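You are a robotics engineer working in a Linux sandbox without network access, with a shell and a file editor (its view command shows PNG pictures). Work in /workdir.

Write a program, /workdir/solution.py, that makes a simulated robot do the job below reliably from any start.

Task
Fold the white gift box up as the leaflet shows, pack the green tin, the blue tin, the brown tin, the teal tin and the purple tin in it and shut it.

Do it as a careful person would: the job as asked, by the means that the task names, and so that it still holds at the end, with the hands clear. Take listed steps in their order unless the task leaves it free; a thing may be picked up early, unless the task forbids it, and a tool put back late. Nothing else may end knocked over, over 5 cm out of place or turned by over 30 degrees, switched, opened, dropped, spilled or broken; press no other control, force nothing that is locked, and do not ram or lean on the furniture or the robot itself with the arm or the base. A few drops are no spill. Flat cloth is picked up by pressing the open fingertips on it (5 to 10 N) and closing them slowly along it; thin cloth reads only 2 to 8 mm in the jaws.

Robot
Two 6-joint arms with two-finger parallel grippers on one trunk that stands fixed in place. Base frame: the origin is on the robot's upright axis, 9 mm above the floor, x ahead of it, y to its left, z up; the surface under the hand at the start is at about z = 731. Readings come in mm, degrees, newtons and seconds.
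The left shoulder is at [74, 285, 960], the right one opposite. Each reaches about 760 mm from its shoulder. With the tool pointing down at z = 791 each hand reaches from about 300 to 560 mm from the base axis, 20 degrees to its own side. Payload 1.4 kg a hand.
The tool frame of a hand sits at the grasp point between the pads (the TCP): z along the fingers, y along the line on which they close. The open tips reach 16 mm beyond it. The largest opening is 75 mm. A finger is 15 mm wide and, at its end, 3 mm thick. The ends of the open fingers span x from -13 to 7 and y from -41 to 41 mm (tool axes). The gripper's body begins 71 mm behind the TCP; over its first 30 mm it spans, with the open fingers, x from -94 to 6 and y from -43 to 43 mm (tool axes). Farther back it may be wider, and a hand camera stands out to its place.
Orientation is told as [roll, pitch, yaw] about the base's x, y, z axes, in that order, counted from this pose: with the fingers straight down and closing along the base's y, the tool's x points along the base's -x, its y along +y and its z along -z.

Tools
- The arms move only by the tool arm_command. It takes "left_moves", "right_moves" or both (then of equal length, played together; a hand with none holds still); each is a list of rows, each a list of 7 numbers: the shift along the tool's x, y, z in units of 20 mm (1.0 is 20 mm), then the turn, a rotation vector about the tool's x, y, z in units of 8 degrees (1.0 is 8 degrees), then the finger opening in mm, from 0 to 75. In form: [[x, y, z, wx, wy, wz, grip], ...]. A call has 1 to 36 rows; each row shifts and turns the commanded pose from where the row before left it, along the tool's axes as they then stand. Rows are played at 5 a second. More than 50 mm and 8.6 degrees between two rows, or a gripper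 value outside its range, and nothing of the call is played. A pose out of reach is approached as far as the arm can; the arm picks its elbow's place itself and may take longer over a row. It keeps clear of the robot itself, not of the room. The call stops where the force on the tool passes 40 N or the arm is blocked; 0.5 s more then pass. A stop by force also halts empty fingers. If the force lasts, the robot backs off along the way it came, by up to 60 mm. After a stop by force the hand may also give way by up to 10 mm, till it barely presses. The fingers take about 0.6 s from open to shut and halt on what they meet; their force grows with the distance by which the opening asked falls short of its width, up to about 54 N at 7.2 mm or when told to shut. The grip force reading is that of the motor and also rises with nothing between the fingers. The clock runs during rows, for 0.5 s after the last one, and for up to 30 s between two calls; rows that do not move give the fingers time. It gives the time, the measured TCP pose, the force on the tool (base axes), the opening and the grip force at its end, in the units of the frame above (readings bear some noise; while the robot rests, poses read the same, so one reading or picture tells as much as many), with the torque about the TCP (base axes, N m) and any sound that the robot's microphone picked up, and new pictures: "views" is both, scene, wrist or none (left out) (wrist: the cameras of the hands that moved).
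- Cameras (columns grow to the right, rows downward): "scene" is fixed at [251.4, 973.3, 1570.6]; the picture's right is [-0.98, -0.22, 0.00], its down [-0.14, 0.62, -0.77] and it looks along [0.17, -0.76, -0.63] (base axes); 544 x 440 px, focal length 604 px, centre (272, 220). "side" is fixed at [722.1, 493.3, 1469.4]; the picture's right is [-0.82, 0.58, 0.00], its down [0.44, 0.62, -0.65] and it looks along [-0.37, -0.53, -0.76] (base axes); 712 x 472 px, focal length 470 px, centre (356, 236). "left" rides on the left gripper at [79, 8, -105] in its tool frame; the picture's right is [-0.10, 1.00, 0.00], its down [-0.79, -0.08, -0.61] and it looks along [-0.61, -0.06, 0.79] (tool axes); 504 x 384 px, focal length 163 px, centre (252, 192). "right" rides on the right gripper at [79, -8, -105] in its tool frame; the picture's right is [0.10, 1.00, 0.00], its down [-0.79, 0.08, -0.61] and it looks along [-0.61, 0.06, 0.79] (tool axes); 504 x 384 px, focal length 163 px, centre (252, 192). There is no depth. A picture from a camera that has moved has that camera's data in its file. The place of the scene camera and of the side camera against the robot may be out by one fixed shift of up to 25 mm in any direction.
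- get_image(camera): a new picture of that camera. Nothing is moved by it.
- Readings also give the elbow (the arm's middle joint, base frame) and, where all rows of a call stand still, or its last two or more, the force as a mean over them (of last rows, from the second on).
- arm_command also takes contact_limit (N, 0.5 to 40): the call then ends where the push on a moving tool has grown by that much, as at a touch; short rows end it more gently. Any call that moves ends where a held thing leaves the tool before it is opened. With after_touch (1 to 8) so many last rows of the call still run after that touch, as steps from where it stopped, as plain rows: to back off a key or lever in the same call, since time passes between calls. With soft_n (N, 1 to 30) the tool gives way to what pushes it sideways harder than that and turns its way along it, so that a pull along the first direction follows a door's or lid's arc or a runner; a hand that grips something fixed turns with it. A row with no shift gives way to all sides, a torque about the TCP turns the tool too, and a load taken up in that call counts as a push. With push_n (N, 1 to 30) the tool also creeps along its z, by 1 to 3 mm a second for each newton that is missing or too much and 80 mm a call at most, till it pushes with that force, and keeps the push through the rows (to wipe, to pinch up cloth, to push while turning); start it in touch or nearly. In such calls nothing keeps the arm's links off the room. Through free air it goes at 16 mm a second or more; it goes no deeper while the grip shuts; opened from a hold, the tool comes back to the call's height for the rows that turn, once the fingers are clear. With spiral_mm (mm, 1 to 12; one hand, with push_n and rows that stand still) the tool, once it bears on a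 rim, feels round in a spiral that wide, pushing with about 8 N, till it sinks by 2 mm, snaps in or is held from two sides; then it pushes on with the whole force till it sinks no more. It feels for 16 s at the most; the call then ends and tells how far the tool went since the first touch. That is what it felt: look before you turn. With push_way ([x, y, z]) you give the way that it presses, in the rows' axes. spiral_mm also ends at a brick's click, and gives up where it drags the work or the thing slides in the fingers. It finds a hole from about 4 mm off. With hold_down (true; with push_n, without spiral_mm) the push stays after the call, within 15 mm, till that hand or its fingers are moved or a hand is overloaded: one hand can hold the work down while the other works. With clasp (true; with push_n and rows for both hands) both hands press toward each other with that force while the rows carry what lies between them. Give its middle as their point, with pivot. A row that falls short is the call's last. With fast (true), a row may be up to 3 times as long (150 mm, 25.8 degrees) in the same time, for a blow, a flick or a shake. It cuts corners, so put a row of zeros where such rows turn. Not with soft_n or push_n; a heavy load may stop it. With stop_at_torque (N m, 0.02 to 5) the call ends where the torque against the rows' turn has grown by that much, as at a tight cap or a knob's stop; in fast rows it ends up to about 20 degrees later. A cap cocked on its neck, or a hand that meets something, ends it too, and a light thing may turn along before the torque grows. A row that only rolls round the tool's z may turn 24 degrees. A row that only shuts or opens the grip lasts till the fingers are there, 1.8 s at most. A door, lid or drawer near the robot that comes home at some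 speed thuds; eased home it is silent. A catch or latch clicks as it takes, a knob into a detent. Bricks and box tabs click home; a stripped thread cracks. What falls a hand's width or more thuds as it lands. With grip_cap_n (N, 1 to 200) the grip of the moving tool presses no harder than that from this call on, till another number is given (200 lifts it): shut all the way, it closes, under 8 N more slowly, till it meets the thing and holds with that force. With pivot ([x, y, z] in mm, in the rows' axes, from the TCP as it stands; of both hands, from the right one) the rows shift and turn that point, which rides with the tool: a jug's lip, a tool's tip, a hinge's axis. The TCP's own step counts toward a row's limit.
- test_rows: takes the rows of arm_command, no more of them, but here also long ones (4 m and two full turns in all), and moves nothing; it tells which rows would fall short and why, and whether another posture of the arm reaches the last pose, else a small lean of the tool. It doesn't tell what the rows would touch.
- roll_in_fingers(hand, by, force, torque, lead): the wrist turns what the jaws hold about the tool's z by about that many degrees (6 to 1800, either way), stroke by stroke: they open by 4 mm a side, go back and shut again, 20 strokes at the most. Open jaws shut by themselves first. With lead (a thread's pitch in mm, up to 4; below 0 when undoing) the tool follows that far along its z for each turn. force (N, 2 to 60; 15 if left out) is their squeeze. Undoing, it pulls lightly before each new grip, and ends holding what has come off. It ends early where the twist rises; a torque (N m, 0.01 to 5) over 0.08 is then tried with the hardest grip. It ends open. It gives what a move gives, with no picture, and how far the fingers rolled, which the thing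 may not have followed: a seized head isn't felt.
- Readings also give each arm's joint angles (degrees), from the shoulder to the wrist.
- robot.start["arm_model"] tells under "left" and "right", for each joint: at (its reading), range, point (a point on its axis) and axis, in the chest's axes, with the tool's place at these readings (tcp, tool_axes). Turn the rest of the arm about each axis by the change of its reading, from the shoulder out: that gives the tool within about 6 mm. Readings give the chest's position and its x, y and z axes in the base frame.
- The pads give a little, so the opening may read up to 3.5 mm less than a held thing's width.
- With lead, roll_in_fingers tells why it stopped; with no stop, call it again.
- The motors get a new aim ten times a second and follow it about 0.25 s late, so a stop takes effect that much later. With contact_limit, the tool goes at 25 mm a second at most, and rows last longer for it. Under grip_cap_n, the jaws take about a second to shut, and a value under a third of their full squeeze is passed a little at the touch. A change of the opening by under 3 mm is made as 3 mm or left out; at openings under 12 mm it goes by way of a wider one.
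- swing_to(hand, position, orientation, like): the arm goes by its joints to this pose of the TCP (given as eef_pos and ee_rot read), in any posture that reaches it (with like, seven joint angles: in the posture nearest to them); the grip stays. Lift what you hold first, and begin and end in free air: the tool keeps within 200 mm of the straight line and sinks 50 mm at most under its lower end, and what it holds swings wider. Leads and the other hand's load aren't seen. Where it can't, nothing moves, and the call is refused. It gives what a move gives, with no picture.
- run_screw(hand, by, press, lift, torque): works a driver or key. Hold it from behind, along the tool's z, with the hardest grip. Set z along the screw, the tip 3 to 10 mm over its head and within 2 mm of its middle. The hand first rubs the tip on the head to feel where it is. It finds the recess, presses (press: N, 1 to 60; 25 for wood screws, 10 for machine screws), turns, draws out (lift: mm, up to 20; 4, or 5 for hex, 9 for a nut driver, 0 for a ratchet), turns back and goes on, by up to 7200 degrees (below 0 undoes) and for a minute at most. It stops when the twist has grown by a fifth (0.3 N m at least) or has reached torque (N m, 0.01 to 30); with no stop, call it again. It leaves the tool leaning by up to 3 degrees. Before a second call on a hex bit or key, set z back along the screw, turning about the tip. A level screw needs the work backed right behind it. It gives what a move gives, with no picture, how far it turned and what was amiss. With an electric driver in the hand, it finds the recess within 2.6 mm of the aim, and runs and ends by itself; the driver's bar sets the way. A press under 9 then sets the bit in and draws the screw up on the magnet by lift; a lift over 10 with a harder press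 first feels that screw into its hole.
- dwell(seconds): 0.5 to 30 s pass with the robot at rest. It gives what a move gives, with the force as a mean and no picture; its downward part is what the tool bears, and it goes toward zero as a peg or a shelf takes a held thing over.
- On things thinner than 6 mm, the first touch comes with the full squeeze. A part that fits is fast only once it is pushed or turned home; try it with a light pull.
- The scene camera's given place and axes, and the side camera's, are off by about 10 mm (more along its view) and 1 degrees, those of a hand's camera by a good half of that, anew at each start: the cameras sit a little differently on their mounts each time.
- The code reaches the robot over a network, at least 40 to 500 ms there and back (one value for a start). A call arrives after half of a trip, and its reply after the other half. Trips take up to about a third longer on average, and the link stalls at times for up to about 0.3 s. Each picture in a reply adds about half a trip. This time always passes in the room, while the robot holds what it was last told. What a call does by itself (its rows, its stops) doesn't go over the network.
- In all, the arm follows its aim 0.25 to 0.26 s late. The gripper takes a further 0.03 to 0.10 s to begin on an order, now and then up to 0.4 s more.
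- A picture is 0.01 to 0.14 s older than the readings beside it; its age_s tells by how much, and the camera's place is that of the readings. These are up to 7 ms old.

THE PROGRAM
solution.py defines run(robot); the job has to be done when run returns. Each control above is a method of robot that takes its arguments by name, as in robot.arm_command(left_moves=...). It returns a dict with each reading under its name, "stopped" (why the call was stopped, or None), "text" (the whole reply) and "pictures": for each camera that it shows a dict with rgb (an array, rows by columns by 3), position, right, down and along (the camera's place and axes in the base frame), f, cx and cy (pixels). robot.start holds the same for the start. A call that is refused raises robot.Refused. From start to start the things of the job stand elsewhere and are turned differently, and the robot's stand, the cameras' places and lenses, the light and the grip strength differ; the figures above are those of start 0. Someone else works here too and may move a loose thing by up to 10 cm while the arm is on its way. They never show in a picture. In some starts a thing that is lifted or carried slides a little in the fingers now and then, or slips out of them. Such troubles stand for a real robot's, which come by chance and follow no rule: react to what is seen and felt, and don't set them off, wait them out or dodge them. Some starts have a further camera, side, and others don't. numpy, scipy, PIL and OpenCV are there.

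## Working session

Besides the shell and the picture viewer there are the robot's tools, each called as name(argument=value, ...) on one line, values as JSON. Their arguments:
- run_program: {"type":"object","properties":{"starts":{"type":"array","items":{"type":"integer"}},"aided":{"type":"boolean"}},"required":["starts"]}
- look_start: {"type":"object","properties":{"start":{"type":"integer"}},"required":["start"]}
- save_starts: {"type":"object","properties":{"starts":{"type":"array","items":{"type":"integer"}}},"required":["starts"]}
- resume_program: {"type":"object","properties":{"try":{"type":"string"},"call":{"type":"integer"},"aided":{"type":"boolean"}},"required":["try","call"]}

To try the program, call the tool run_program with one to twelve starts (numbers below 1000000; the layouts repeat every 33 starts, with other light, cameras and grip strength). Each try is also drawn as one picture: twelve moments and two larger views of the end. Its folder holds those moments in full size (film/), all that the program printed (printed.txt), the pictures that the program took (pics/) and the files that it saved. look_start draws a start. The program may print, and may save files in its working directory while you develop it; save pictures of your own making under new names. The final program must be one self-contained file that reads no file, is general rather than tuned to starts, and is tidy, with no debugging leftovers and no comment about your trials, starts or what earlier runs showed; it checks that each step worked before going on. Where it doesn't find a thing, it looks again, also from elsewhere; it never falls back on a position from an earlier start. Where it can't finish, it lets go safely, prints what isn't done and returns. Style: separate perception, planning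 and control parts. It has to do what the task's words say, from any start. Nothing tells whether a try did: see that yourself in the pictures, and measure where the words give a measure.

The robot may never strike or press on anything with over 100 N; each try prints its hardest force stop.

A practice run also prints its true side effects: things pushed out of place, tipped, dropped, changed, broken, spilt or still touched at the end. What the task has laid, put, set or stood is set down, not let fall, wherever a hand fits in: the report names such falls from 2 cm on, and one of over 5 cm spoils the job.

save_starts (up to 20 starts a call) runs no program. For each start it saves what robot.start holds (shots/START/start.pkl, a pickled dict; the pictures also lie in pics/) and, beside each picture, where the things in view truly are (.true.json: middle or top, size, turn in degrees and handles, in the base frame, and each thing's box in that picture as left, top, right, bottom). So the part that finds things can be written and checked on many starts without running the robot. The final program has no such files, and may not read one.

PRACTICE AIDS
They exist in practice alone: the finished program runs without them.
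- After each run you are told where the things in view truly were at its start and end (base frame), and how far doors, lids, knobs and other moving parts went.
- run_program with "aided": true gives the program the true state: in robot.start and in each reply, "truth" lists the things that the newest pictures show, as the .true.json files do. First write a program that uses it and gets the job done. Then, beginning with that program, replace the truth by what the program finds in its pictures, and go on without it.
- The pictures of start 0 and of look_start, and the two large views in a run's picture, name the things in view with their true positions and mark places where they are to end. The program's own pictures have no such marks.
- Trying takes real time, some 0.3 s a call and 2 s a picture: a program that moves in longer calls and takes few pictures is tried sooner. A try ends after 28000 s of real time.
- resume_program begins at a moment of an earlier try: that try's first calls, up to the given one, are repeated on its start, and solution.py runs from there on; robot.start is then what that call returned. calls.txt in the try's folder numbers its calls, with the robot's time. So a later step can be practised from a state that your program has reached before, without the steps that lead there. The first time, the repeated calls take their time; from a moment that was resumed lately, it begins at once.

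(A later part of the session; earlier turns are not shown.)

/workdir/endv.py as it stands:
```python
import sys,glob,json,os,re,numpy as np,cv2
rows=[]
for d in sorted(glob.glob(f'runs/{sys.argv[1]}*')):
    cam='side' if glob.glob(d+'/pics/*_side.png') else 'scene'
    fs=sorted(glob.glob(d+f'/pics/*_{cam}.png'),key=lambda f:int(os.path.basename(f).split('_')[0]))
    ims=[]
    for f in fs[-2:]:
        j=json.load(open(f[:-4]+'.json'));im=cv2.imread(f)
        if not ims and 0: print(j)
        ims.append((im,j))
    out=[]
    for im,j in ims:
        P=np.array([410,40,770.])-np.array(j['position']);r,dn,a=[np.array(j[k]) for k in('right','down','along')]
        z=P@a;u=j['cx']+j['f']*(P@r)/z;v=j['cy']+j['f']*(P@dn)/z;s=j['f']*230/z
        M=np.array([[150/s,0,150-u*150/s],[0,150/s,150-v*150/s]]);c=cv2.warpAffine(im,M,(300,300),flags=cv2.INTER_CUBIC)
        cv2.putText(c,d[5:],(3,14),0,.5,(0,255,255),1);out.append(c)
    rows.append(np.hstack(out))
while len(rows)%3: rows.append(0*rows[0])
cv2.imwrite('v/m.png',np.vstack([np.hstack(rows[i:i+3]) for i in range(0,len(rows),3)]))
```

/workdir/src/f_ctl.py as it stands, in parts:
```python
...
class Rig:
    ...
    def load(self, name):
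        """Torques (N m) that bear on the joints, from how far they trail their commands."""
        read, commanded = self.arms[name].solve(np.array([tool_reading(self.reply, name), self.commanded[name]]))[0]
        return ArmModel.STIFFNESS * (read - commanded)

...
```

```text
truly, parts that move: white gift box left side turns from 90 (shut) to 0 (open) degrees: 0 at the start, 0 to 137.5 on the way, 89.5 at the end; white gift box left back ear turns from 90 (shut) to 0 (open) degrees: 0 at the start, -6.6 to 140 on the way, 89.3 at the end; white gift box left front ear turns from 90 (shut) to 0 (open) degrees: 0 at the start, -6.6 to 142.8 on the way, 89.5 at the end; white gift box back wall turns from 90 (shut) to 0 (open) degrees: -0 at the start, -0 to 90.6 on the way, 87.5 at the end; white gift box front wall turns from 90 (shut) to 0 (open) degrees: -0 at the start, -0.1 to 90.8 on the way, 89.3 at the end; white gift box left lid wing turns from 90 (shut) to 0 (open) degrees: 0 at the start, 0 to 153.8 on the way, 91.3 at the end; white gift box wall top turns from 90 (shut) to 0 (open) degrees: 0 at the start, -0.1 to 115.8 on the way, 83.6 at the end; white gift box inner wall turns from 90 (shut) to 0 (open) degrees: 0 at the start, 0 to 110 on the way, 95.4 at the end
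                                                                                                                                                                                                                                                                                                                                                                                                                                                                                                                                                                                                                                                                                                                                                                                                                                                                                                                                                                                                                                                                                                                                                                                                                                                                                                                                                                                                                                                                                                                                                                                                                                                                                                                                                                                                                                                                                                                                                                                                                                                                                                                                                                                                                                                                                                                                                                                                                                                                                                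                                                                                                  .

start 381: the program ran to its end; ended at 2918 s after 1353 calls; force stops 1, the hardest at 40 N; side effects: none; picture: runs/134_start381/film.png
truly, at the start (base frame, mm): white gift box middle [395.0, 252.0, 735.0], turned 4.0 degrees; tin middle [391.0, 9.0, 747.0], turned 126.0 degrees; white gift box inside top [395.0, 254.0, 737.0], turned 4.0 degrees; tin middle [486.0, -40.0, 747.0], turned 103.0 degrees; tin middle [583.0, 112.0, 747.0], turned -144.0 degrees; tin middle [629.0, 29.0, 747.0], turned -104.0 degrees; tin middle [697.0, 105.0, 747.0], turned -129.0 degrees; white gift box left side middle [283.0, 245.0, 735.0], turned to 0.0 degrees (shut 90.0, open 0.0); white gift box left back ear middle [275.0, 362.0, 735.0], turned to 0.0 degrees (shut 90.0, open 0.0); white gift box left front ear middle [291.0, 124.0, 735.0], turned to 0.0 degrees (shut 90.0, open 0.0); white gift box front wall middle [403.0, 134.0, 735.0], turned to -0.0 degrees (shut 90.0, open 0.0); white gift box back wall middle [388.0, 370.0, 735.0], turned to -0.0 degrees (shut 90.0, open 0.0); white gift box wall top middle [405.0, 109.0, 735.0], turned to 0.0 degrees (shut 90.0, open 0.0); white gift box inner wall middle [406.0, 85.0, 735.0], turned to 0.0 degrees (shut 90.0, open 0.0); white gift box right side middle [508.0, 259.0, 735.0], turned to 0.0 degrees (shut 90.0, open 0.0); driftwood stick middle [488.0, -229.0, 743.0], turned -79.0 degrees
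truly, at the end (base frame, mm): white gift box inside top [397.0, 57.0, 737.0], turned 6.0 degrees; white gift box back wall middle [387.0, 152.0, 757.0], turned to 87.7 degrees (shut 90.0, open 0.0); driftwood stick middle [488.0, -229.0, 743.0], turned -79.0 degrees; white gift box lid middle [397.0, 62.0, 775.0], turned to 94.3 degrees (shut 90.0, open 0.0); white gift box left lid wing middle [312.0, 50.0, 758.0], turned to 93.1 degrees (shut 90.0, open 0.0); white gift box left side middle [306.0, 45.0, 757.0], turned to 89.5 degrees (shut 90.0, open 0.0); driftwood stick middle [549.0, -229.0, 742.0], turned -78.0 degrees; white gift box right side middle [489.0, 65.0, 757.0], turned to 89.4 degrees (shut 90.0, open 0.0); white gift box wall top middle [408.0, -38.0, 779.0], turned to 85.1 degrees (shut 90.0, open 0.0); stone tree base middle [657.0, -387.0, 864.0], turned -76.0 degrees; white gift box front wall middle [408.0, -41.0, 757.0], turned to 89.3 degrees (shut 90.0, open 0.0); driftwood stick middle [602.0, -190.0, 742.0], turned -74.0 degrees; white gift box inner wall middle [407.0, -34.0, 758.0], turned to 93.9 degrees (shut 90.0, open 0.0); leaflet middle [691.0, 391.0, 867.0], turned -70.0 degrees
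truly, parts that move: white gift box left side turns from 90 (shut) to 0 (open) degrees: 0 at the start, -0.1 to 137.3 on the way, 89.5 at the end; white gift box left back ear turns from 90 (shut) to 0 (open) degrees: 0 at the start, -1.1 to 139.3 on the way, 89.4 at the end; white gift box left front ear turns from 90 (shut) to 0 (open) degrees: 0 at the start, -6.2 to 136.2 on the way, 89.5 at the end; white gift box front wall turns from 90 (shut) to 0 (open) degrees: -0 at the start, -0.1 to 90.8 on the way, 89.3 at the end; white gift box back wall turns from 90 (shut) to 0 (open) degrees: -0 at the start, -0.9 to 90.6 on the way, 87.7 at the end; white gift box wall top turns from 90 (shut) to 0 (open) degrees: 0 at the start, -0.2 to 120.8 on the way, 85.1 at the end; white gift box inner wall turns from 90 (shut) to 0 (open) degrees: 0 at the start, 0 to 108 on the way, 93.9 at the end; white gift box right side turns from 90 (shut) to 0 (open) degrees: 0 at the start, -0.1 to 137.9 on the way, 89.4 at the end
                                                                                                                                                                                                                                                                                                                                                                                                                                                                                                                                                                                                                                                                                                                                                                                                                                                                                                                                                                                                                                                                                                                                                                                                                                                                                                                                                                                                                   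                                                                                                                                                                                                                                                                                                                                                                                                                                                                                                                                                                                                                                                                                                                                                                                                                                                                                                                                                                                                                                                                                                                                                                               .

start 391: the program ran to its end; ended at 1714 s after 932 calls; force stops 0; side effects: none; picture: runs/134_start391/film.png
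truly, at the start (base frame, mm): white gift box middle [487.0, 117.0, 736.0], turned -6.0 degrees; tin middle [359.0, -109.0, 748.0], turned -150.0 degrees; white gift box inside top [487.0, 119.0, 738.0], turned -6.0 degrees; tin middle [483.0, -131.0, 748.0], turned 100.0 degrees; tin middle [332.0, -198.0, 748.0], turned -98.0 degrees; tin middle [641.0, -176.0, 748.0], turned 180.0 degrees; tin middle [730.0, -72.0, 748.0], turned -63.0 degrees; driftwood stick middle [386.0, -317.0, 743.0], turned -99.0 degrees; white gift box left front ear middle [361.0, 10.0, 736.0], turned to 0.0 degrees (shut 90.0, open 0.0); driftwood stick middle [443.0, -338.0, 743.0], turned -98.0 degrees; white gift box left side middle [374.0, 129.0, 736.0], turned to 0.0 degrees (shut 90.0, open 0.0); driftwood stick middle [506.0, -319.0, 743.0], turned -94.0 degrees; white gift box inner wall middle [468.0, -50.0, 736.0], turned to 0.0 degrees (shut 90.0, open 0.0); white gift box left back ear middle [387.0, 246.0, 736.0], turned to 0.0 degrees (shut 90.0, open 0.0); white gift box wall top middle [471.0, -25.0, 736.0], turned to 0.0 degrees (shut 90.0, open 0.0); white gift box front wall middle [474.0, -1.0, 736.0], turned to -0.0 degrees (shut 90.0, open 0.0)
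truly, at the end (base frame, mm): white gift box inside top [400.0, 17.0, 738.0], turned 2.0 degrees; driftwood stick middle [386.0, -317.0, 743.0], turned -99.0 degrees; driftwood stick middle [443.0, -338.0, 743.0], turned -98.0 degrees; driftwood stick middle [506.0, -319.0, 743.0], turned -94.0 degrees; stone tree base middle [491.0, -523.0, 864.0], turned -96.0 degrees; driftwood stick middle [562.0, -360.0, 743.0], turned -102.0 degrees; drag knob middle [458.0, 676.0, 744.0], turned -96.0 degrees; white gift box wall top middle [404.0, -78.0, 780.0], turned to 83.3 degrees (shut 90.0, open 0.0); white gift box front wall middle [404.0, -81.0, 758.0], turned to 89.4 degrees (shut 90.0, open 0.0); white gift box inner wall middle [404.0, -74.0, 759.0], turned to 95.7 degrees (shut 90.0, open 0.0); driftwood stick middle [624.0, -346.0, 743.0], turned -95.0 degrees; new spool middle [558.0, 666.0, 755.0], turned 174.0 degrees; driftwood stick middle [525.0, -683.0, 743.0], turned -91.0 degrees; white gift box left side middle [309.0, 12.0, 758.0], turned to 89.5 degrees (shut 90.0, open 0.0)
truly, parts that move: white gift box left front ear turns from 90 (shut) to 0 (open) degrees: 0 at the start, -7.1 to 138.8 on the way, 89.5 at the end; white gift box left side turns from 90 (shut) to 0 (open) degrees: 0 at the start, 0 to 137.8 on the way, 89.5 at the end; white gift box inner wall turns from 90 (shut) to 0 (open) degrees: 0 at the start, 0 to 105.6 on the way, 95.7 at the end; white gift box left back ear turns from 90 (shut) to 0 (open) degrees: 0 at the start, -1 to 140.4 on the way, 89.3 at the end; white gift box wall top turns from 90 (shut) to 0 (open) degrees: 0 at the start, -0.1 to 117 on the way, 83.3 at the end; white gift box front wall turns from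 90 (shut) to 0 (open) degrees: -0 at the start, -0 to 90.7 on the way, 89.4 at the end; white gift box lid turns from 90 (shut) to 0 (open) degrees: 0 at the start, -0.2 to 94.6 on the way, 94.6 at the end; white gift box back wall turns from 90 (shut) to 0 (open) degrees: -0 at the start, -0.9 to 90.6 on the way, 87.5 at the end
                                                                                                                                                                                                                                                                                                                                                                                                                                                                                                                                                                                                                                                                                                                                                                                                                                                                                                                                                                                                                                                                                                                                                                                                                                                                                                                                                                                                                                                                                                                                                                                                                                                                                                                                                                                                                                                                                                                                                                                                                                                                                                                                                   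                                                                                                                                                                                                                                                                                                                                                                                                                                               .

start 392: the program ran to its end; ended at 1798 s after 1005 calls; force stops 1, the hardest at 40 N; side effects: none; picture: runs/134_start392/film.png
truly, at the start (base frame, mm): white gift box middle [452.0, 29.0, 745.0], turned 8.0 degrees; tin middle [433.0, -254.0, 757.0], turned 133.0 degrees; white gift box inside top [452.0, 31.0, 747.0], turned 8.0 degrees; tin middle [315.0, -244.0, 757.0], turned 53.0 degrees; tin middle [532.0, -213.0, 757.0], turned -79.0 degrees; tin middle [749.0, -161.0, 757.0], turned -82.0 degrees; tin middle [617.0, -150.0, 757.0], turned -54.0 degrees; white gift box left side middle [340.0, 14.0, 745.0], turned to 0.0 degrees (shut 90.0, open 0.0); white gift box left back ear middle [324.0, 130.0, 745.0], turned to 0.0 degrees (shut 90.0, open 0.0); white gift box left front ear middle [357.0, -106.0, 745.0], turned to -0.0 degrees (shut 90.0, open 0.0); white gift box inner wall middle [475.0, -137.0, 745.0], turned to 0.0 degrees (shut 90.0, open 0.0); driftwood stick middle [397.0, -400.0, 752.0], turned -89.0 degrees; white gift box back wall middle [436.0, 147.0, 745.0], turned to -0.0 degrees (shut 90.0, open 0.0); white gift box wall top middle [472.0, -112.0, 745.0], turned to 0.0 degrees (shut 90.0, open 0.0); white gift box left lid wing middle [317.0, 247.0, 745.0], turned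 to 0.0 degrees (shut 90.0, open 0.0); white gift box front wall middle [469.0, -88.0, 745.0], turned to -0.0 degrees (shut 90.0, open 0.0)
truly, at the end (base frame, mm): white gift box inside top [404.0, 25.0, 747.0], turned 2.0 degrees; drag knob middle [305.0, 591.0, 753.0], turned -86.0 degrees; new spool middle [405.0, 598.0, 764.0], turned -176.0 degrees; driftwood stick middle [397.0, -400.0, 752.0], turned -89.0 degrees; corroded spool middle [535.0, 607.0, 764.0], turned -176.0 degrees; white gift box back wall middle [401.0, 121.0, 767.0], turned to 87.7 degrees (shut 90.0, open 0.0); driftwood stick middle [457.0, -411.0, 752.0], turned -88.0 degrees; stone tree base middle [534.0, -586.0, 874.0], turned -86.0 degrees; white gift box lid middle [404.0, 30.0, 785.0], turned to 94.4 degrees (shut 90.0, open 0.0); driftwood stick middle [516.0, -382.0, 752.0], turned -84.0 degrees; white gift box left lid wing middle [318.0, 25.0, 768.0], turned to 93.2 degrees (shut 90.0, open 0.0)
truly, parts that move: white gift box left side turns from 90 (shut) to 0 (open) degrees: 0 at the start, 0 to 137.3 on the way, 89.5 at the end; white gift box left back ear turns from 90 (shut) to 0 (open) degrees: 0 at the start, -6.1 to 138 on the way, 89.4 at the end; white gift box left front ear turns from 90 (shut) to 0 (open) degrees: -0 at the start, -6.1 to 140.9 on the way, 89.5 at the end; white gift box inner wall turns from 90 (shut) to 0 (open) degrees: 0 at the start, 0 to 106.1 on the way, 95.3 at the end; white gift box back wall turns from 90 (shut) to 0 (open) degrees: -0 at the start, -0 to 90.6 on the way, 87.7 at the end; white gift box wall top turns from 90 (shut) to 0 (open) degrees: 0 at the start, -0.1 to 124.9 on the way, 83.7 at the end; white gift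 box left lid wing turns from 90 (shut) to 0 (open) degrees: 0 at the start, -0.6 to 155.9 on the way, 93.2 at the end; white gift box front wall turns from 90 (shut) to 0 (open) degrees: -0 at the start, -0.7 to 90.7 on the way, 89.3 at the end
                                                                                                                                                                                                                                                                                                                                                                                                                                                                                                                                                                                                                                                                                                                                                                                                                                                                                                                                                                                                                                                                                                                                                                                                                                                                                                                                                                                                                                                                                                                                                                                                                                                                                                                                                                                                                                                                                                                                                                                                                                                                                                                                                                                                                                          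                                                                                                                                                                                                                                                                                                                                                        .

start 396: the program ran to its end; ended at 1657 s after 878 calls; force stops 0; side effects: none; picture: runs/134_start396/film.png
truly, at the start (base frame, mm): white gift box middle [331.0, 13.0, 737.0], turned -9.0 degrees; tin middle [223.0, -230.0, 748.0], turned 140.0 degrees; white gift box inside top [331.0, 14.0, 738.0], turned -9.0 degrees; tin middle [330.0, -234.0, 748.0], turned 79.0 degrees; tin middle [407.0, -241.0, 748.0], turned -115.0 degrees; tin middle [579.0, -256.0, 748.0], turned -116.0 degrees; tin middle [471.0, -161.0, 748.0], turned -157.0 degrees; white gift box left side middle [219.0, 31.0, 737.0], turned to 0.0 degrees (shut 90.0, open 0.0); white gift box front wall middle [312.0, -104.0, 737.0], turned to -0.0 degrees (shut 90.0, open 0.0); white gift box left front ear middle [200.0, -88.0, 737.0], turned to 0.0 degrees (shut 90.0, open 0.0); white gift box left back ear middle [239.0, 147.0, 737.0], turned to 0.0 degrees (shut 90.0, open 0.0); white gift box back wall middle [350.0, 129.0, 737.0], turned to -0.0 degrees (shut 90.0, open 0.0); white gift box wall top middle [308.0, -129.0, 737.0], turned to 0.0 degrees (shut 90.0, open 0.0); white gift box inner wall middle [304.0, -153.0, 737.0], turned to 0.0 degrees (shut 90.0, open 0.0); white gift box right side middle [443.0, -6.0, 737.0], turned to 0.0 degrees (shut 90.0, open 0.0); driftwood stick middle [239.0, -388.0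, 744.0], turned -103.0 degrees
truly, at the end (base frame, mm): driftwood stick middle [295.0, -414.0, 744.0], turned -102.0 degrees; driftwood stick middle [359.0, -400.0, 744.0], turned -98.0 degrees; driftwood stick middle [239.0, -388.0, 744.0], turned -103.0 degrees; driftwood stick middle [412.0, -445.0, 744.0], turned -106.0 degrees; driftwood stick middle [474.0, -437.0, 744.0], turned -99.0 degrees; drag knob middle [396.0, 595.0, 745.0], turned -100.0 degrees; stone tree base middle [327.0, -602.0, 865.0], turned -100.0 degrees; new spool middle [494.0, 577.0, 755.0], turned 170.0 degrees; white gift box wall top middle [398.0, -84.0, 780.0], turned to 82.0 degrees (shut 90.0, open 0.0); white gift box front wall middle [398.0, -87.0, 758.0], turned to 89.4 degrees (shut 90.0, open 0.0); white gift box inner wall middle [398.0, -80.0, 760.0], turned to 97.0 degrees (shut 90.0, open 0.0); leaflet middle [586.0, -650.0, 868.0], turned -100.0 degrees; corroded spool middle [622.0, 553.0, 755.0], turned 170.0 degrees
truly, parts that move: white gift box left side turns from 90 (shut) to 0 (open) degrees: 0 at the start, 0 to 137.9 on the way, 89.4 at the end; white gift box front wall turns from 90 (shut) to 0 (open) degrees: -0 at the start, -0.2 to 90.7 on the way, 89.4 at the end; white gift box left front ear turns from 90 (shut) to 0 (open) degrees: 0 at the start, -7.3 to 134.8 on the way, 89.5 at the end; white gift box left back ear turns from 90 (shut) to 0 (open) degrees: 0 at the start, -1 to 139.3 on the way, 89.4 at the end; white gift box back wall turns from 90 (shut) to 0 (open) degrees: -0 at the start, -0 to 90.6 on the way, 88.2 at the end; white gift box wall top turns from 90 (shut) to 0 (open) degrees: 0 at the start, 0 to 112.7 on the way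, 82 at the end; white gift box inner wall turns from 90 (shut) to 0 (open) degrees: 0 at the start, -0.1 to 100.7 on the way, 97 at the end; white gift box right side turns from 90 (shut) to 0 (open) degrees: 0 at the start, 0 to 136.8 on the way, 89.4 at the end
                                                                                                                                                                                                                                                                                                                                                                                                                                                                                                                                                                                                                                                                                                                                                                                                                                                                                                                                                                                                                                                                                                                                                                                                                                                                                                                                                                                                                                                                                                                                                                                                                                                                                                                                                                                                                                                                                                                                                                                                                                                                                                                                                                                                                       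                                                                                                                                                                                                                                                                                                                                                                           .

start 398: the program ran to its end; ended at 1942 s after 986 calls; force stops 0; side effects: none; picture: runs/134_start398/film.png
truly, at the start (base frame, mm): white gift box middle [355.0, 39.0, 748.0], turned -1.0 degrees; tin middle [436.0, -219.0, 759.0], turned 89.0 degrees; white gift box inside top [355.0, 41.0, 749.0], turned -1.0 degrees; tin middle [262.0, -205.0, 759.0], turned -22.0 degrees; tin middle [545.0, -143.0, 759.0], turned -175.0 degrees; tin middle [643.0, -70.0, 759.0], turned 123.0 degrees; tin middle [559.0, -45.0, 759.0], turned 105.0 degrees; white gift box left side middle [242.0, 41.0, 748.0], turned to 0.0 degrees (shut 90.0, open 0.0); white gift box left front ear middle [240.0, -79.0, 748.0], turned to -0.0 degrees (shut 90.0, open 0.0); white gift box left back ear middle [244.0, 159.0, 748.0], turned to 0.0 degrees (shut 90.0, open 0.0); white gift box inner wall middle [353.0, -128.0, 748.0], turned to 0.0 degrees (shut 90.0, open 0.0); driftwood stick middle [407.0, -373.0, 755.0], turned -88.0 degrees; driftwood stick middle [287.0, -383.0, 755.0], turned -93.0 degrees; driftwood stick middle [347.0, -398.0, 755.0], turned -92.0 degrees; white gift box front wall middle [353.0, -79.0, 748.0], turned to -0.0 degrees (shut 90.0, open 0.0); white gift box back wall middle [357.0, 158.0, 748.0], turned to -0.0 degrees (shut 90.0, open 0.0)
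truly, at the end (base frame, mm): driftwood stick middle [347.0, -398.0, 755.0], turned -92.0 degrees; driftwood stick middle [287.0, -383.0, 755.0], turned -93.0 degrees; drag knob middle [266.0, 612.0, 756.0], turned -90.0 degrees; driftwood stick middle [407.0, -373.0, 755.0], turned -88.0 degrees; driftwood stick middle [467.0, -409.0, 755.0], turned -96.0 degrees; new spool middle [366.0, 612.0, 766.0], turned 180.0 degrees; driftwood stick middle [527.0, -389.0, 755.0], turned -89.0 degrees; stone tree base middle [412.0, -578.0, 876.0], turned -90.0 degrees; corroded spool middle [496.0, 611.0, 766.0], turned 180.0 degrees; white gift box wall top middle [410.0, -63.0, 791.0], turned to 90.8 degrees (shut 90.0, open 0.0); white gift box front wall middle [410.0, -67.0, 769.0], turned to 89.3 degrees (shut 90.0, open 0.0); white gift box inner wall middle [410.0, -59.0, 769.0], turned to 88.2 degrees (shut 90.0, open 0.0); leaflet middle [675.0, -579.0, 879.0], turned -90.0 degrees
truly, parts that move: white gift box left side turns from 90 (shut) to 0 (open) degrees: 0 at the start, 0 to 137.6 on the way, 89.4 at the end; white gift box left front ear turns from 90 (shut) to 0 (open) degrees: -0 at the start, -6.6 to 132.7 on the way, 89.5 at the end; white gift box left back ear turns from 90 (shut) to 0 (open) degrees: 0 at the start, -6.6 to 137.2 on the way, 89.4 at the end; white gift box inner wall turns from 90 (shut) to 0 (open) degrees: 0 at the start, -0.1 to 104.3 on the way, 88.2 at the end; white gift box front wall turns from 90 (shut) to 0 (open) degrees: -0 at the start, -0.1 to 90.7 on the way, 89.3 at the end; white gift box back wall turns from 90 (shut) to 0 (open) degrees: -0 at the start, -0 to 90.6 on the way, 88.4 at the end; white gift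 box lid turns from 90 (shut) to 0 (open) degrees: 0 at the start, -1.3 to 93.7 on the way, 93.7 at the end; white gift box left lid wing turns from 90 (shut) to 0 (open) degrees: 0 at the start, 0 to 154.1 on the way, 91.5 at the end
                                                                                                                                                                                                                                                                                                                                                                                                                                                                                                                                                                                                                                                                                                                                                                                                                                                                                                                                                                                                                                                                                                                                                                                                                                                                                                                                                                                                                                                                                                                                                                                                                                                                                                                                                                                                                                                                                                                                                                                                                                                                                                                                                                                                                                                     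                                                                                                                                                                                                                                                                                                                                             .

start 400: the program ran to its end; ended at 1742 s after 1031 calls; force stops 0; side effects: none; picture: runs/134_start400/film.png
truly, at the start (base frame, mm): white gift box middle [376.0, 1.0, 740.0], turned 25.0 degrees; tin middle [236.0, -230.0, 751.0], turned -25.0 degrees; white gift box inside top [375.0, 3.0, 741.0], turned 25.0 degrees; tin middle [363.0, -233.0, 751.0], turned 151.0 degrees; tin middle [501.0, -232.0, 751.0], turned -25.0 degrees; tin middle [664.0, -98.0, 751.0], turned -91.0 degrees; tin middle [592.0, -115.0, 751.0], turned -100.0 degrees; driftwood stick middle [307.0, -381.0, 747.0], turned -96.0 degrees; driftwood stick middle [366.0, -399.0, 747.0], turned -95.0 degrees; driftwood stick middle [427.0, -377.0, 747.0], turned -91.0 degrees; new spool middle [430.0, 609.0, 758.0], turned 177.0 degrees; white gift box left front ear middle [325.0, -156.0, 740.0], turned to 0.0 degrees (shut 90.0, open 0.0); drag knob middle [330.0, 614.0, 748.0], turned -93.0 degrees; driftwood stick middle [485.0, -415.0, 747.0], turned -99.0 degrees; white gift box inner wall middle [447.0, -150.0, 740.0], turned to 0.0 degrees (shut 90.0, open 0.0); white gift box wall top middle [437.0, -128.0, 740.0], turned to 0.0 degrees (shut 90.0, open 0.0)
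truly, at the end (base frame, mm): white gift box inside top [387.0, 43.0, 741.0], turned 3.0 degrees; driftwood stick middle [307.0, -381.0, 747.0], turned -96.0 degrees; driftwood stick middle [366.0, -399.0, 747.0], turned -95.0 degrees; driftwood stick middle [427.0, -377.0, 747.0], turned -91.0 degrees; driftwood stick middle [485.0, -415.0, 747.0], turned -99.0 degrees; drag knob middle [330.0, 614.0, 748.0], turned -93.0 degrees; stone tree base middle [422.0, -582.0, 868.0], turned -93.0 degrees; driftwood stick middle [546.0, -398.0, 747.0], turned -92.0 degrees; white gift box back wall middle [383.0, 139.0, 761.0], turned to 88.2 degrees (shut 90.0, open 0.0); white gift box wall top middle [392.0, -52.0, 783.0], turned to 85.2 degrees (shut 90.0, open 0.0); corroded spool middle [560.0, 602.0, 758.0], turned 177.0 degrees; white gift box front wall middle [392.0, -55.0, 761.0], turned to 89.3 degrees (shut 90.0, open 0.0); white gift box inner wall middle [392.0, -48.0, 762.0], turned to 93.8 degrees (shut 90.0, open 0.0); white gift box lid middle [387.0, 48.0, 779.0], turned to 93.8 degrees (shut 90.0, open 0.0); white gift box left lid wing middle [301.0, 42.0, 763.0], turned to 92.9 degrees (shut 90.0, open 0.0); white gift box left side middle [296.0, 38.0, 761.0], turned to 89.4 degrees (shut 90.0, open 0.0)
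truly, parts that move: white gift box left front ear turns from 90 (shut) to 0 (open) degrees: 0 at the start, -12.9 to 141 on the way, 89.5 at the end; white gift box inner wall turns from 90 (shut) to 0 (open) degrees: 0 at the start, 0 to 109.9 on the way, 93.8 at the end; white gift box wall top turns from 90 (shut) to 0 (open) degrees: 0 at the start, 0 to 123.9 on the way, 85.2 at the end; white gift box lid turns from 90 (shut) to 0 (open) degrees: 0 at the start, 0 to 93.8 on the way, 93.8 at the end; white gift box left lid wing turns from 90 (shut) to 0 (open) degrees: 0 at the start, 0 to 155 on the way, 92.9 at the end; white gift box back wall turns from 90 (shut) to 0 (open) degrees: -0 at the start, -0.6 to 90.6 on the way, 88.2 at the end; white gift box left back ear turns from 90 (shut) to 0 (open) degrees: 0 at the start, -12.9 to 136.4 on the way, 89.4 at the end; white gift box lid flap turns from 90 (shut) to 0 (open) degrees: 0 at the start, -14.7 to 133.1 on the way, 86 at the end
                                                                                                                                                                                                                                                                                                                                                                                                                                                                                                                                                                                                                                                                                                                                                                                                                                                                                                                                                                                                                                                                                                                                                                                                                                                                                                                                                                                                                                   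                                                                                                                                                                                                                                                                                                                                                                                                                                                                                                                                                                                                                                                                                                                                                                                                                                                                                                                                                                                                                                                                                                                                                               .
```

```bash
cd /workdir && python3 sm.py 134 | fold -w 220; python3 endv.py 134
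```

```text
== 134_start370  0#20 G[380 150 15] [green, blue] (s+9 s-1) | 1#165 (s+50) (s+81) | 2 3 4#299 G[386 150 11] <left hand would fall short: row 4, 5, 6, 7, 8, 9 (row 4: the> () G[390 145 12] (s-83) | 5#463 (fe+7) (fe+13) G[
362 167 18] (fe+85) | 6 7 8#616 (be-76) () | 9#670 (front36 rim1 inner1) (front40) (front52 rim37/27 inner-2/8) | 10 11#859 !898 ['heard: click, click'] (s+90 s-90 fe+89 fe-91 front89 rim83 inner98) | 12 13#916 (lid3) (l
id8) | 14 15#1019 G[433 85 49] (fe-97/90 back35 lid16 wing+93) | 16#1079 G[453 108 37] (fe+83/90 back34 lid8 wing-95) | 17 18 19#1315 G[421 109 9] (be+81/89 be-81/89 back95/87 lid87/95) END 2741s 435M cpu 322  | 
== 134_start371  0 1 2 3 4 5#193 G[426 46 5] (fe+80) | 6 7 8 9 10 11#410 !449 ['heard: click, click'] (s+89/78 s-88 fe+81/90 fe-90 front89 rim83 inner98) | 12 13 14 15#535 G[438 -3 40] (wing+96) | 16 17#636 G[417 19 2] (
back30/35 lid18/12 flap77) | 18#690 <stopped in row 5 (right hand): the held thing left the tool;> () | 19#864 (be+79/89 be-81/89 back88 lid95 flap76/86) END 1724s 435M cpu 217  | 
== 134_start373  0 1#55 (s+53) (s+81) | 2 3 4 5#222 G[380 77 6] [blue] !258 ['stopped in row 18 (right hand): the force on the tool pass <stopped in row 18 (right hand): the force on the tool passed> (fe+-2) G[405 99 8] 
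<the two hands can't get there together> () G[370 61 6] (fe+81) | 6 7 8#411 (be-76) (be-79/84) | 9 10 11#552 !594 ['heard: click, click'] (s+89 s-87 fe+82/90 fe-82/90 front90 rim81 inner99) | 12 13#609 G[399 115 5] (lid8
) | 14 15#686 G[407 33 41] (wing+97) | 16#748 (fe-77/90 back36 wing-90) () | 17#820 G[396 31 1] (flap83) | 18 19#1028 (be+82/90 back89 lid91) END 2082s 473M cpu 272  | 
== 134_start380  0 1#51 (s+52) (s+80) | 2 3 4 5 6 7 8 9 10 11#415 !452 ['heard: click, click'] (s+89 s-87 fe+81/90 fe-82/90 front90 rim81 inner97) | 12 13#470 (lid1) (lid8) | 14 15#575 G[404 12 40] (wing+93) | 16 17#664 
G[396 31 4] (back34 flap73/79) | 18 19#891 (be+81/90 back87 lid92 flap73/85) END 1801s 499M cpu 209  | 
== 134_start381  0 1#55 !74 ['stopped in row 9 (right hand): the force on the tool passed <stopped in row 9 (right hand): the force on the tool passed > (s+54) (s+83) | 2 3 4#199 (s-44) (s-48) () x (s-52) G[384 176 20] [
green] (s-80) | 5#479 (fe+2) (fe+83) | 6 7 8 9#614 G[394 182 25] (front50 rim28 inner-1) | 10#744 G[390 102 11] (front24 rim71) | 11#799 !838 ['heard: click, click'] (s+89 s-87 fe+82/90 fe-83/90 front89 rim82 inner98) | 
12 13#856 (lid3) (lid9) | 14 15#955 G[420 126 52] (wing+97/91) | 16#1013 G[412 107 58] (back41 wing-88) () | 17#1102 G[390 85 5] (lid17 flap78) | 18 19#1309 (back88 lid92) END 2772s 435M cpu 306  | 
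== 134_start391  0 1#51 G[451 19 10] [blue, green] (s+81) | 2 3 4 5#271 G[404 45 6] (fe+83) | 6 7 8 9 10 11#484 !515 ['heard: click, click'] (s+90 s-87 fe+82/90 fe-83/90 front89 rim81 inner97) | 12 13 14 15#599 G[421 -0 
39] (wing+94) | 16 17#690 G[399 19 3] (back38 flap79) | 18 19#894 (be+81/89 back89 lid91) END 1844s 435M cpu 256  | 
== 134_start392  0 1#57 (s+53) (s+81) | 2 3 4 5#220 G[410 54 8] (fe+85) | 6 7 8 9#348 !373 ['stopped in row 9 (left hand): the force on the tool passed <stopped in row 9 (left hand): the force on the tool passed i> (fron
t0 rim-1 inner-1) (front50 rim39/32) | 10 11#476 !513 ['heard: click, click'] (s+90/80 s-90 fe+91 fe-90 front89 rim82 inner98) | 12 13 14 15#597 G[397 33 42] (back37 wing+93) | 16#659 (fe+97/90 wing-90) (back35) | 17#735
 G[397 31 2] (flap83) | 18 19#961 (be-82/89 back88 lid93) END 1917s 501M cpu 231  | 
== 134_start396  0#20 G[389 74 7] (s+7 s-3) | 1#75 (s+52) (s+82) | 2 3 4#201 G[388 56 5] (s-81) | 5 6 7 8 9 10 11#439 !471 ['heard: click, click'] (s+89 s-88 fe+80/90 fe-79/90 front89 rim81 inner98) | 12 13 14 15#552 G[4
03 23 40] (wing+94) | 16 17#649 G[401 24 0] (lid14 flap81) | 18 19#834 (be-82/89 back90 lid90) END 1831s 525M cpu 234  | 
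== 134_start398  0#20 G[379 59 7] (s+11 s--0) | 1#71 <left hand would fall short: row 11, 12, 13, 14, 15 (row 11: > <row 15 (row 15: the arm would meet the other arm; short by 3> () (s+82) | 2 3 4#203 G[389 52 9] (s-82) 
| 5 6 7 8 9#366 (front31/36 rim10/1 inner0) (front53 rim29/22 inner-1/10) | 10 11#509 !546 ['heard: click, click'] (s+89 s-89 fe+85/90 fe-86 front90 rim81 inner98) | 12 13#566 G[433 95 14] (fe-80/90 lid7) | 14 15#655 G[4
03 32 42] (wing+93) | 16 17#752 G[402 36 2] (back26 flap82) | 18 19#946 (be+81/89 be-80/89 back90 lid90) END 2055s 503M cpu 239  | 
== 134_start400  0#20 G[396 41 9] (s+9 s-0) | 1#77 (s+53) (s+81) | 2 3 4#176 (s-45) (s-81) | 5 6 7 8 9#352 (front37 rim0 inner0) (front49 rim38/31) | 10 11#489 !526 ['heard: click, click'] (s+90 s-88 fe+91 fe-82/90 front
89 rim81 inner99) | 12 13#546 G[398 92 5] (lid7) | 14 15#633 G[407 33 42] (fe+97/90 wing+95) | 16#697 (wing-90/154) () | 17#771 G[396 37 2] (back37 flap76) | 18 19#987 (be-81/89 back90 lid88/94 flap76/86) END 1973s 494M 
cpu 240  | 
```

View /workdir/v/m.png

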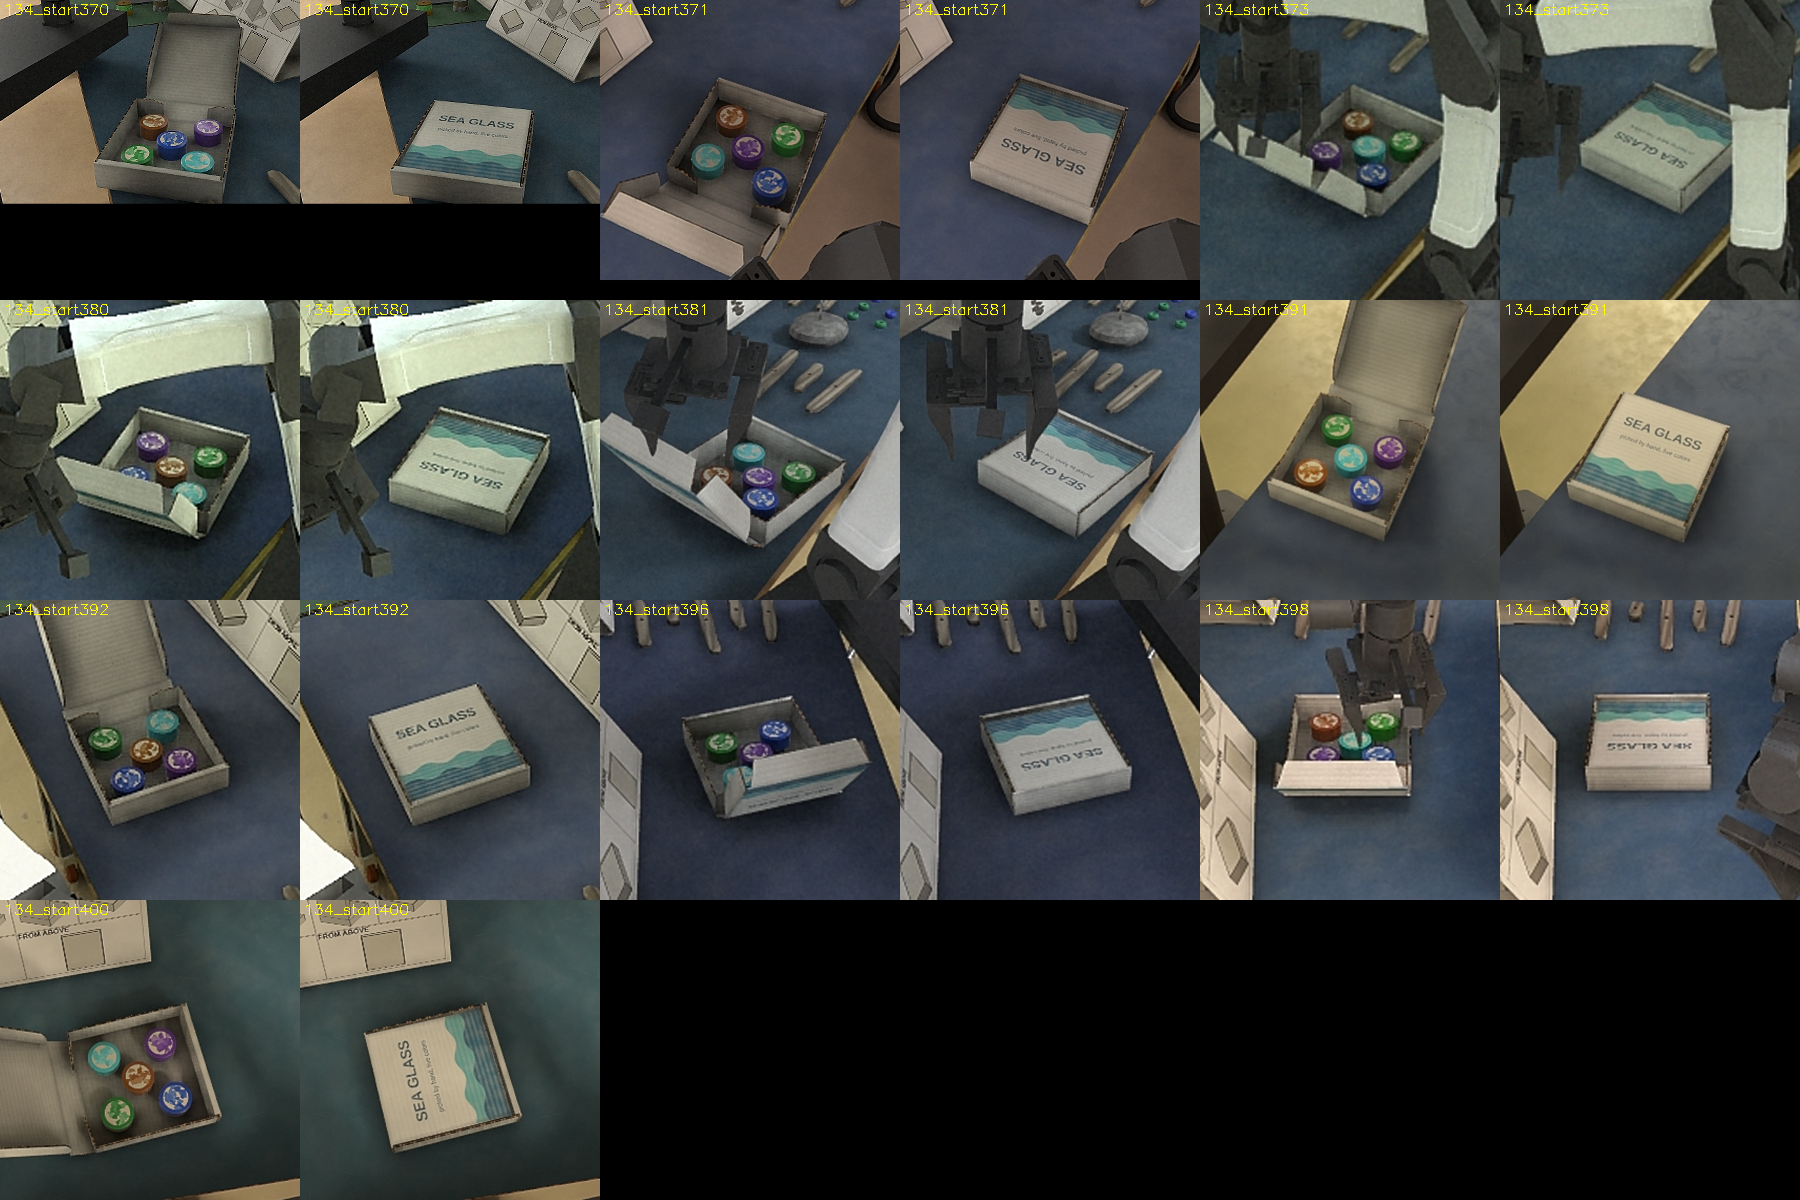

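```bash
cd /workdir && cat > /tmp/d.py <<'E'
import pickle,glob,numpy as np
for run,ev in (('134_start373',258),('134_start381',74),('134_start392',373)):
    d=sorted(glob.glob(f'/workdir/runs/{run}*'))[0];C=pickle.load(open(d+'/calls.pkl','rb'))
    for n,k,kw,r in C:
        if n==ev: print(run,r['stopped'][:330])
E
python3 /tmp/d.py; python3 tr2.py 134_start373 244 264; echo; python3 tr2.py 134_start381 60 78; echo; python3 tr2.py 134_start392 355 377; sed -n '/^5 /,/^6 /p' runs/134_start373/printed.txt | cut -c1-150
```

```text
134_start373 stopped in row 18 (right hand): the force on the tool passed its limit at 40 N (the readings are from after the stop); the commanded pose is now the measured one
134_start381 stopped in row 9 (right hand): the force on the tool passed its limit at 40 N (the readings are from after the stop); the commanded pose is now the measured one
134_start392 stopped in row 9 (left hand): the force on the tool passed its limit at 40 N (the readings are from after the stop); the commanded pose is now the measured one
245 arm 5 r[-329 -301 4][-305 -259 4]F[0 0 2] [460 123 737 29 0]
247 arm 6 r[-333 -304 79][-303 -253 79]F[-3 1 -1] 
250 arm 15 r[-64 -181 74][-29 -146 73]F[-9 -1 -1] 
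253 arm 18 l[11 218 72][-14 262 72]F[0 2 0] 
256 arm 11 l[11 219 3][-14 263 3]F[-2 -0 9] r[-64 -181 0][-29 -146 0]F[-4 -2 7]  back=0
258 arm 31 l[11 205 5][-5 253 5]F[1 -0 0] r[-130 -177 2][-89 -149 3]F[-0 -0 1] [444 104 737 22 0]
260 arm 7 l[12 205 72][-5 252 73]F[-0 0 -0] 
262 arm 7 r[-148 -155 66][-107 -127 66]F[-0 -1 -1] 
264 arm 17 l[44 272 239][118 272 239]F[-1 -0 -1] 

60 arm 11 r[-73 -37 3][-86 -22 2]F[2 3 6] [397 251 735 4 0]
62 arm 4 r[-77 -42 -4][-90 -27 -4]F[-1 -0 20] 
64 arm 22 l[150 5 75][85 5 81]F[3 0 -0] 
67 arm 6 l[149 3 11][84 3 18]F[-4 1 3] r[-75 -43 -4][-88 -28 -4]F[-1 -1 21] 
69 arm 4 l[147 4 -1][82 4 6]F[-3 0 7] r[-75 -43 -4][-88 -28 -4]F[-0 -1 21] 
71 arm 16 l[89 1 21][63 1 22]F[7 2 5] r[-73 -43 -2][-86 -27 -3]F[-3 -1 22] [396 251 735 4 0] side+=93
72 dwe 0 [395 251 735 4 0]
74 arm 9 l[102 2 56][77 2 57]F[0 -0 1] r[-71 -36 5][-84 -20 5]F[1 2 1] [396 252 736 4 0] side+=53
76 arm 7 l[104 3 120][78 2 122]F[-2 0 -0] [396 252 735 4 0]
78 arm 7 r[-75 -41 68][-88 -26 68]F[4 7 -0] 

355 arm 7 l[-93 60 3][-91 60 3]F[-2 0 5] [424 44 745 8 0]
357 arm 5 l[-95 62 1][-93 62 1]F[-1 2 19]  side-=88
359 arm 20 r[-52 -200 88][-52 -145 138]F[-3 0 -1] [424 43 745 8 0]
362 arm 10 l[-92 59 4][-90 59 4]F[-1 -0 3] r[-53 -199 4][-53 -144 55]F[-2 -0 2] 
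364 arm 1 r[-52 -199 4][-52 -144 54]F[-1 1 2] 
366 arm 1 r[-51 -200 4][-51 -145 55]F[-2 2 1] 
368 arm 1 r[-50 -201 5][-50 -146 55]F[0 0 -0] 
370 arm 2 l[-88 60 33][-86 60 32]F[0 -2 -1] r[-53 -201 5][-44 -145 55]F[-4 1 1] [427 43 759 7 9] back=3
371 dwe 0 
373 arm 28 l[-92 61 4][-90 61 4]F[-1 -0 0] r[-48 -166 5][-48 -111 55]F[-1 1 1] [425 46 745 8 0] inner=5 rim=6 front=9
375 arm 7 r[-61 -210 57][-61 -155 108]F[3 1 -1] [425 44 747 8 1] inner=1 rim=1 front=-1
377 arm 8 l[-102 93 66][-84 93 66]F[3 -1 -1] [426 44 746 8 0] side-=82
5 folding front ear+ #222
  goal [380 77 6] ['blue']
    r[-191 -115](-30,-0,0) #225 [-314 -282 -2]
     blue  [-313 -281 -1] e10
   !! 258 ['stopped in row 18 (right hand): the force on the tool passed its limit at 40 N (the readings are from after th']
    r[-45 -165](-45,20,0) #254  -2.0 1.2
folding front ear+: stopped in row 18 (right hand): the force on the tool passed its limit at 40 N (the readings are from after the stop); the command
  check #270 box[435 119 734 24] err[-9 15 -1 2] front ear+=-2/-1
  goal [405 99 8] []
    r[0 -118](15,20,0) #278  -1.4 0.7
    r[0 -165](90,-0,0) #296  1.1 0.0
  moved #308 box[410 101 734 10] err[-10 13 -1 2]
folding front ear+: the two hands can't get there together
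  check #312 box[410 101 734 10] err[-10 13 -1 2] front ear+=-3/-1
  goal [370 61 6] []
    r[0 -165](90,-0,0) #318  0.6 -0.3
  moved #330 box[379 69 735 6] err[-10 12 -0 1]
    l[0 115](60,-0,0) #333  0.5
    r[108 -132](-75,-0,0) #340 
  check #357 box[378 69 735 6] err[-11 12 0 1] front ear+=81/81
6 folding front ear- #357
```

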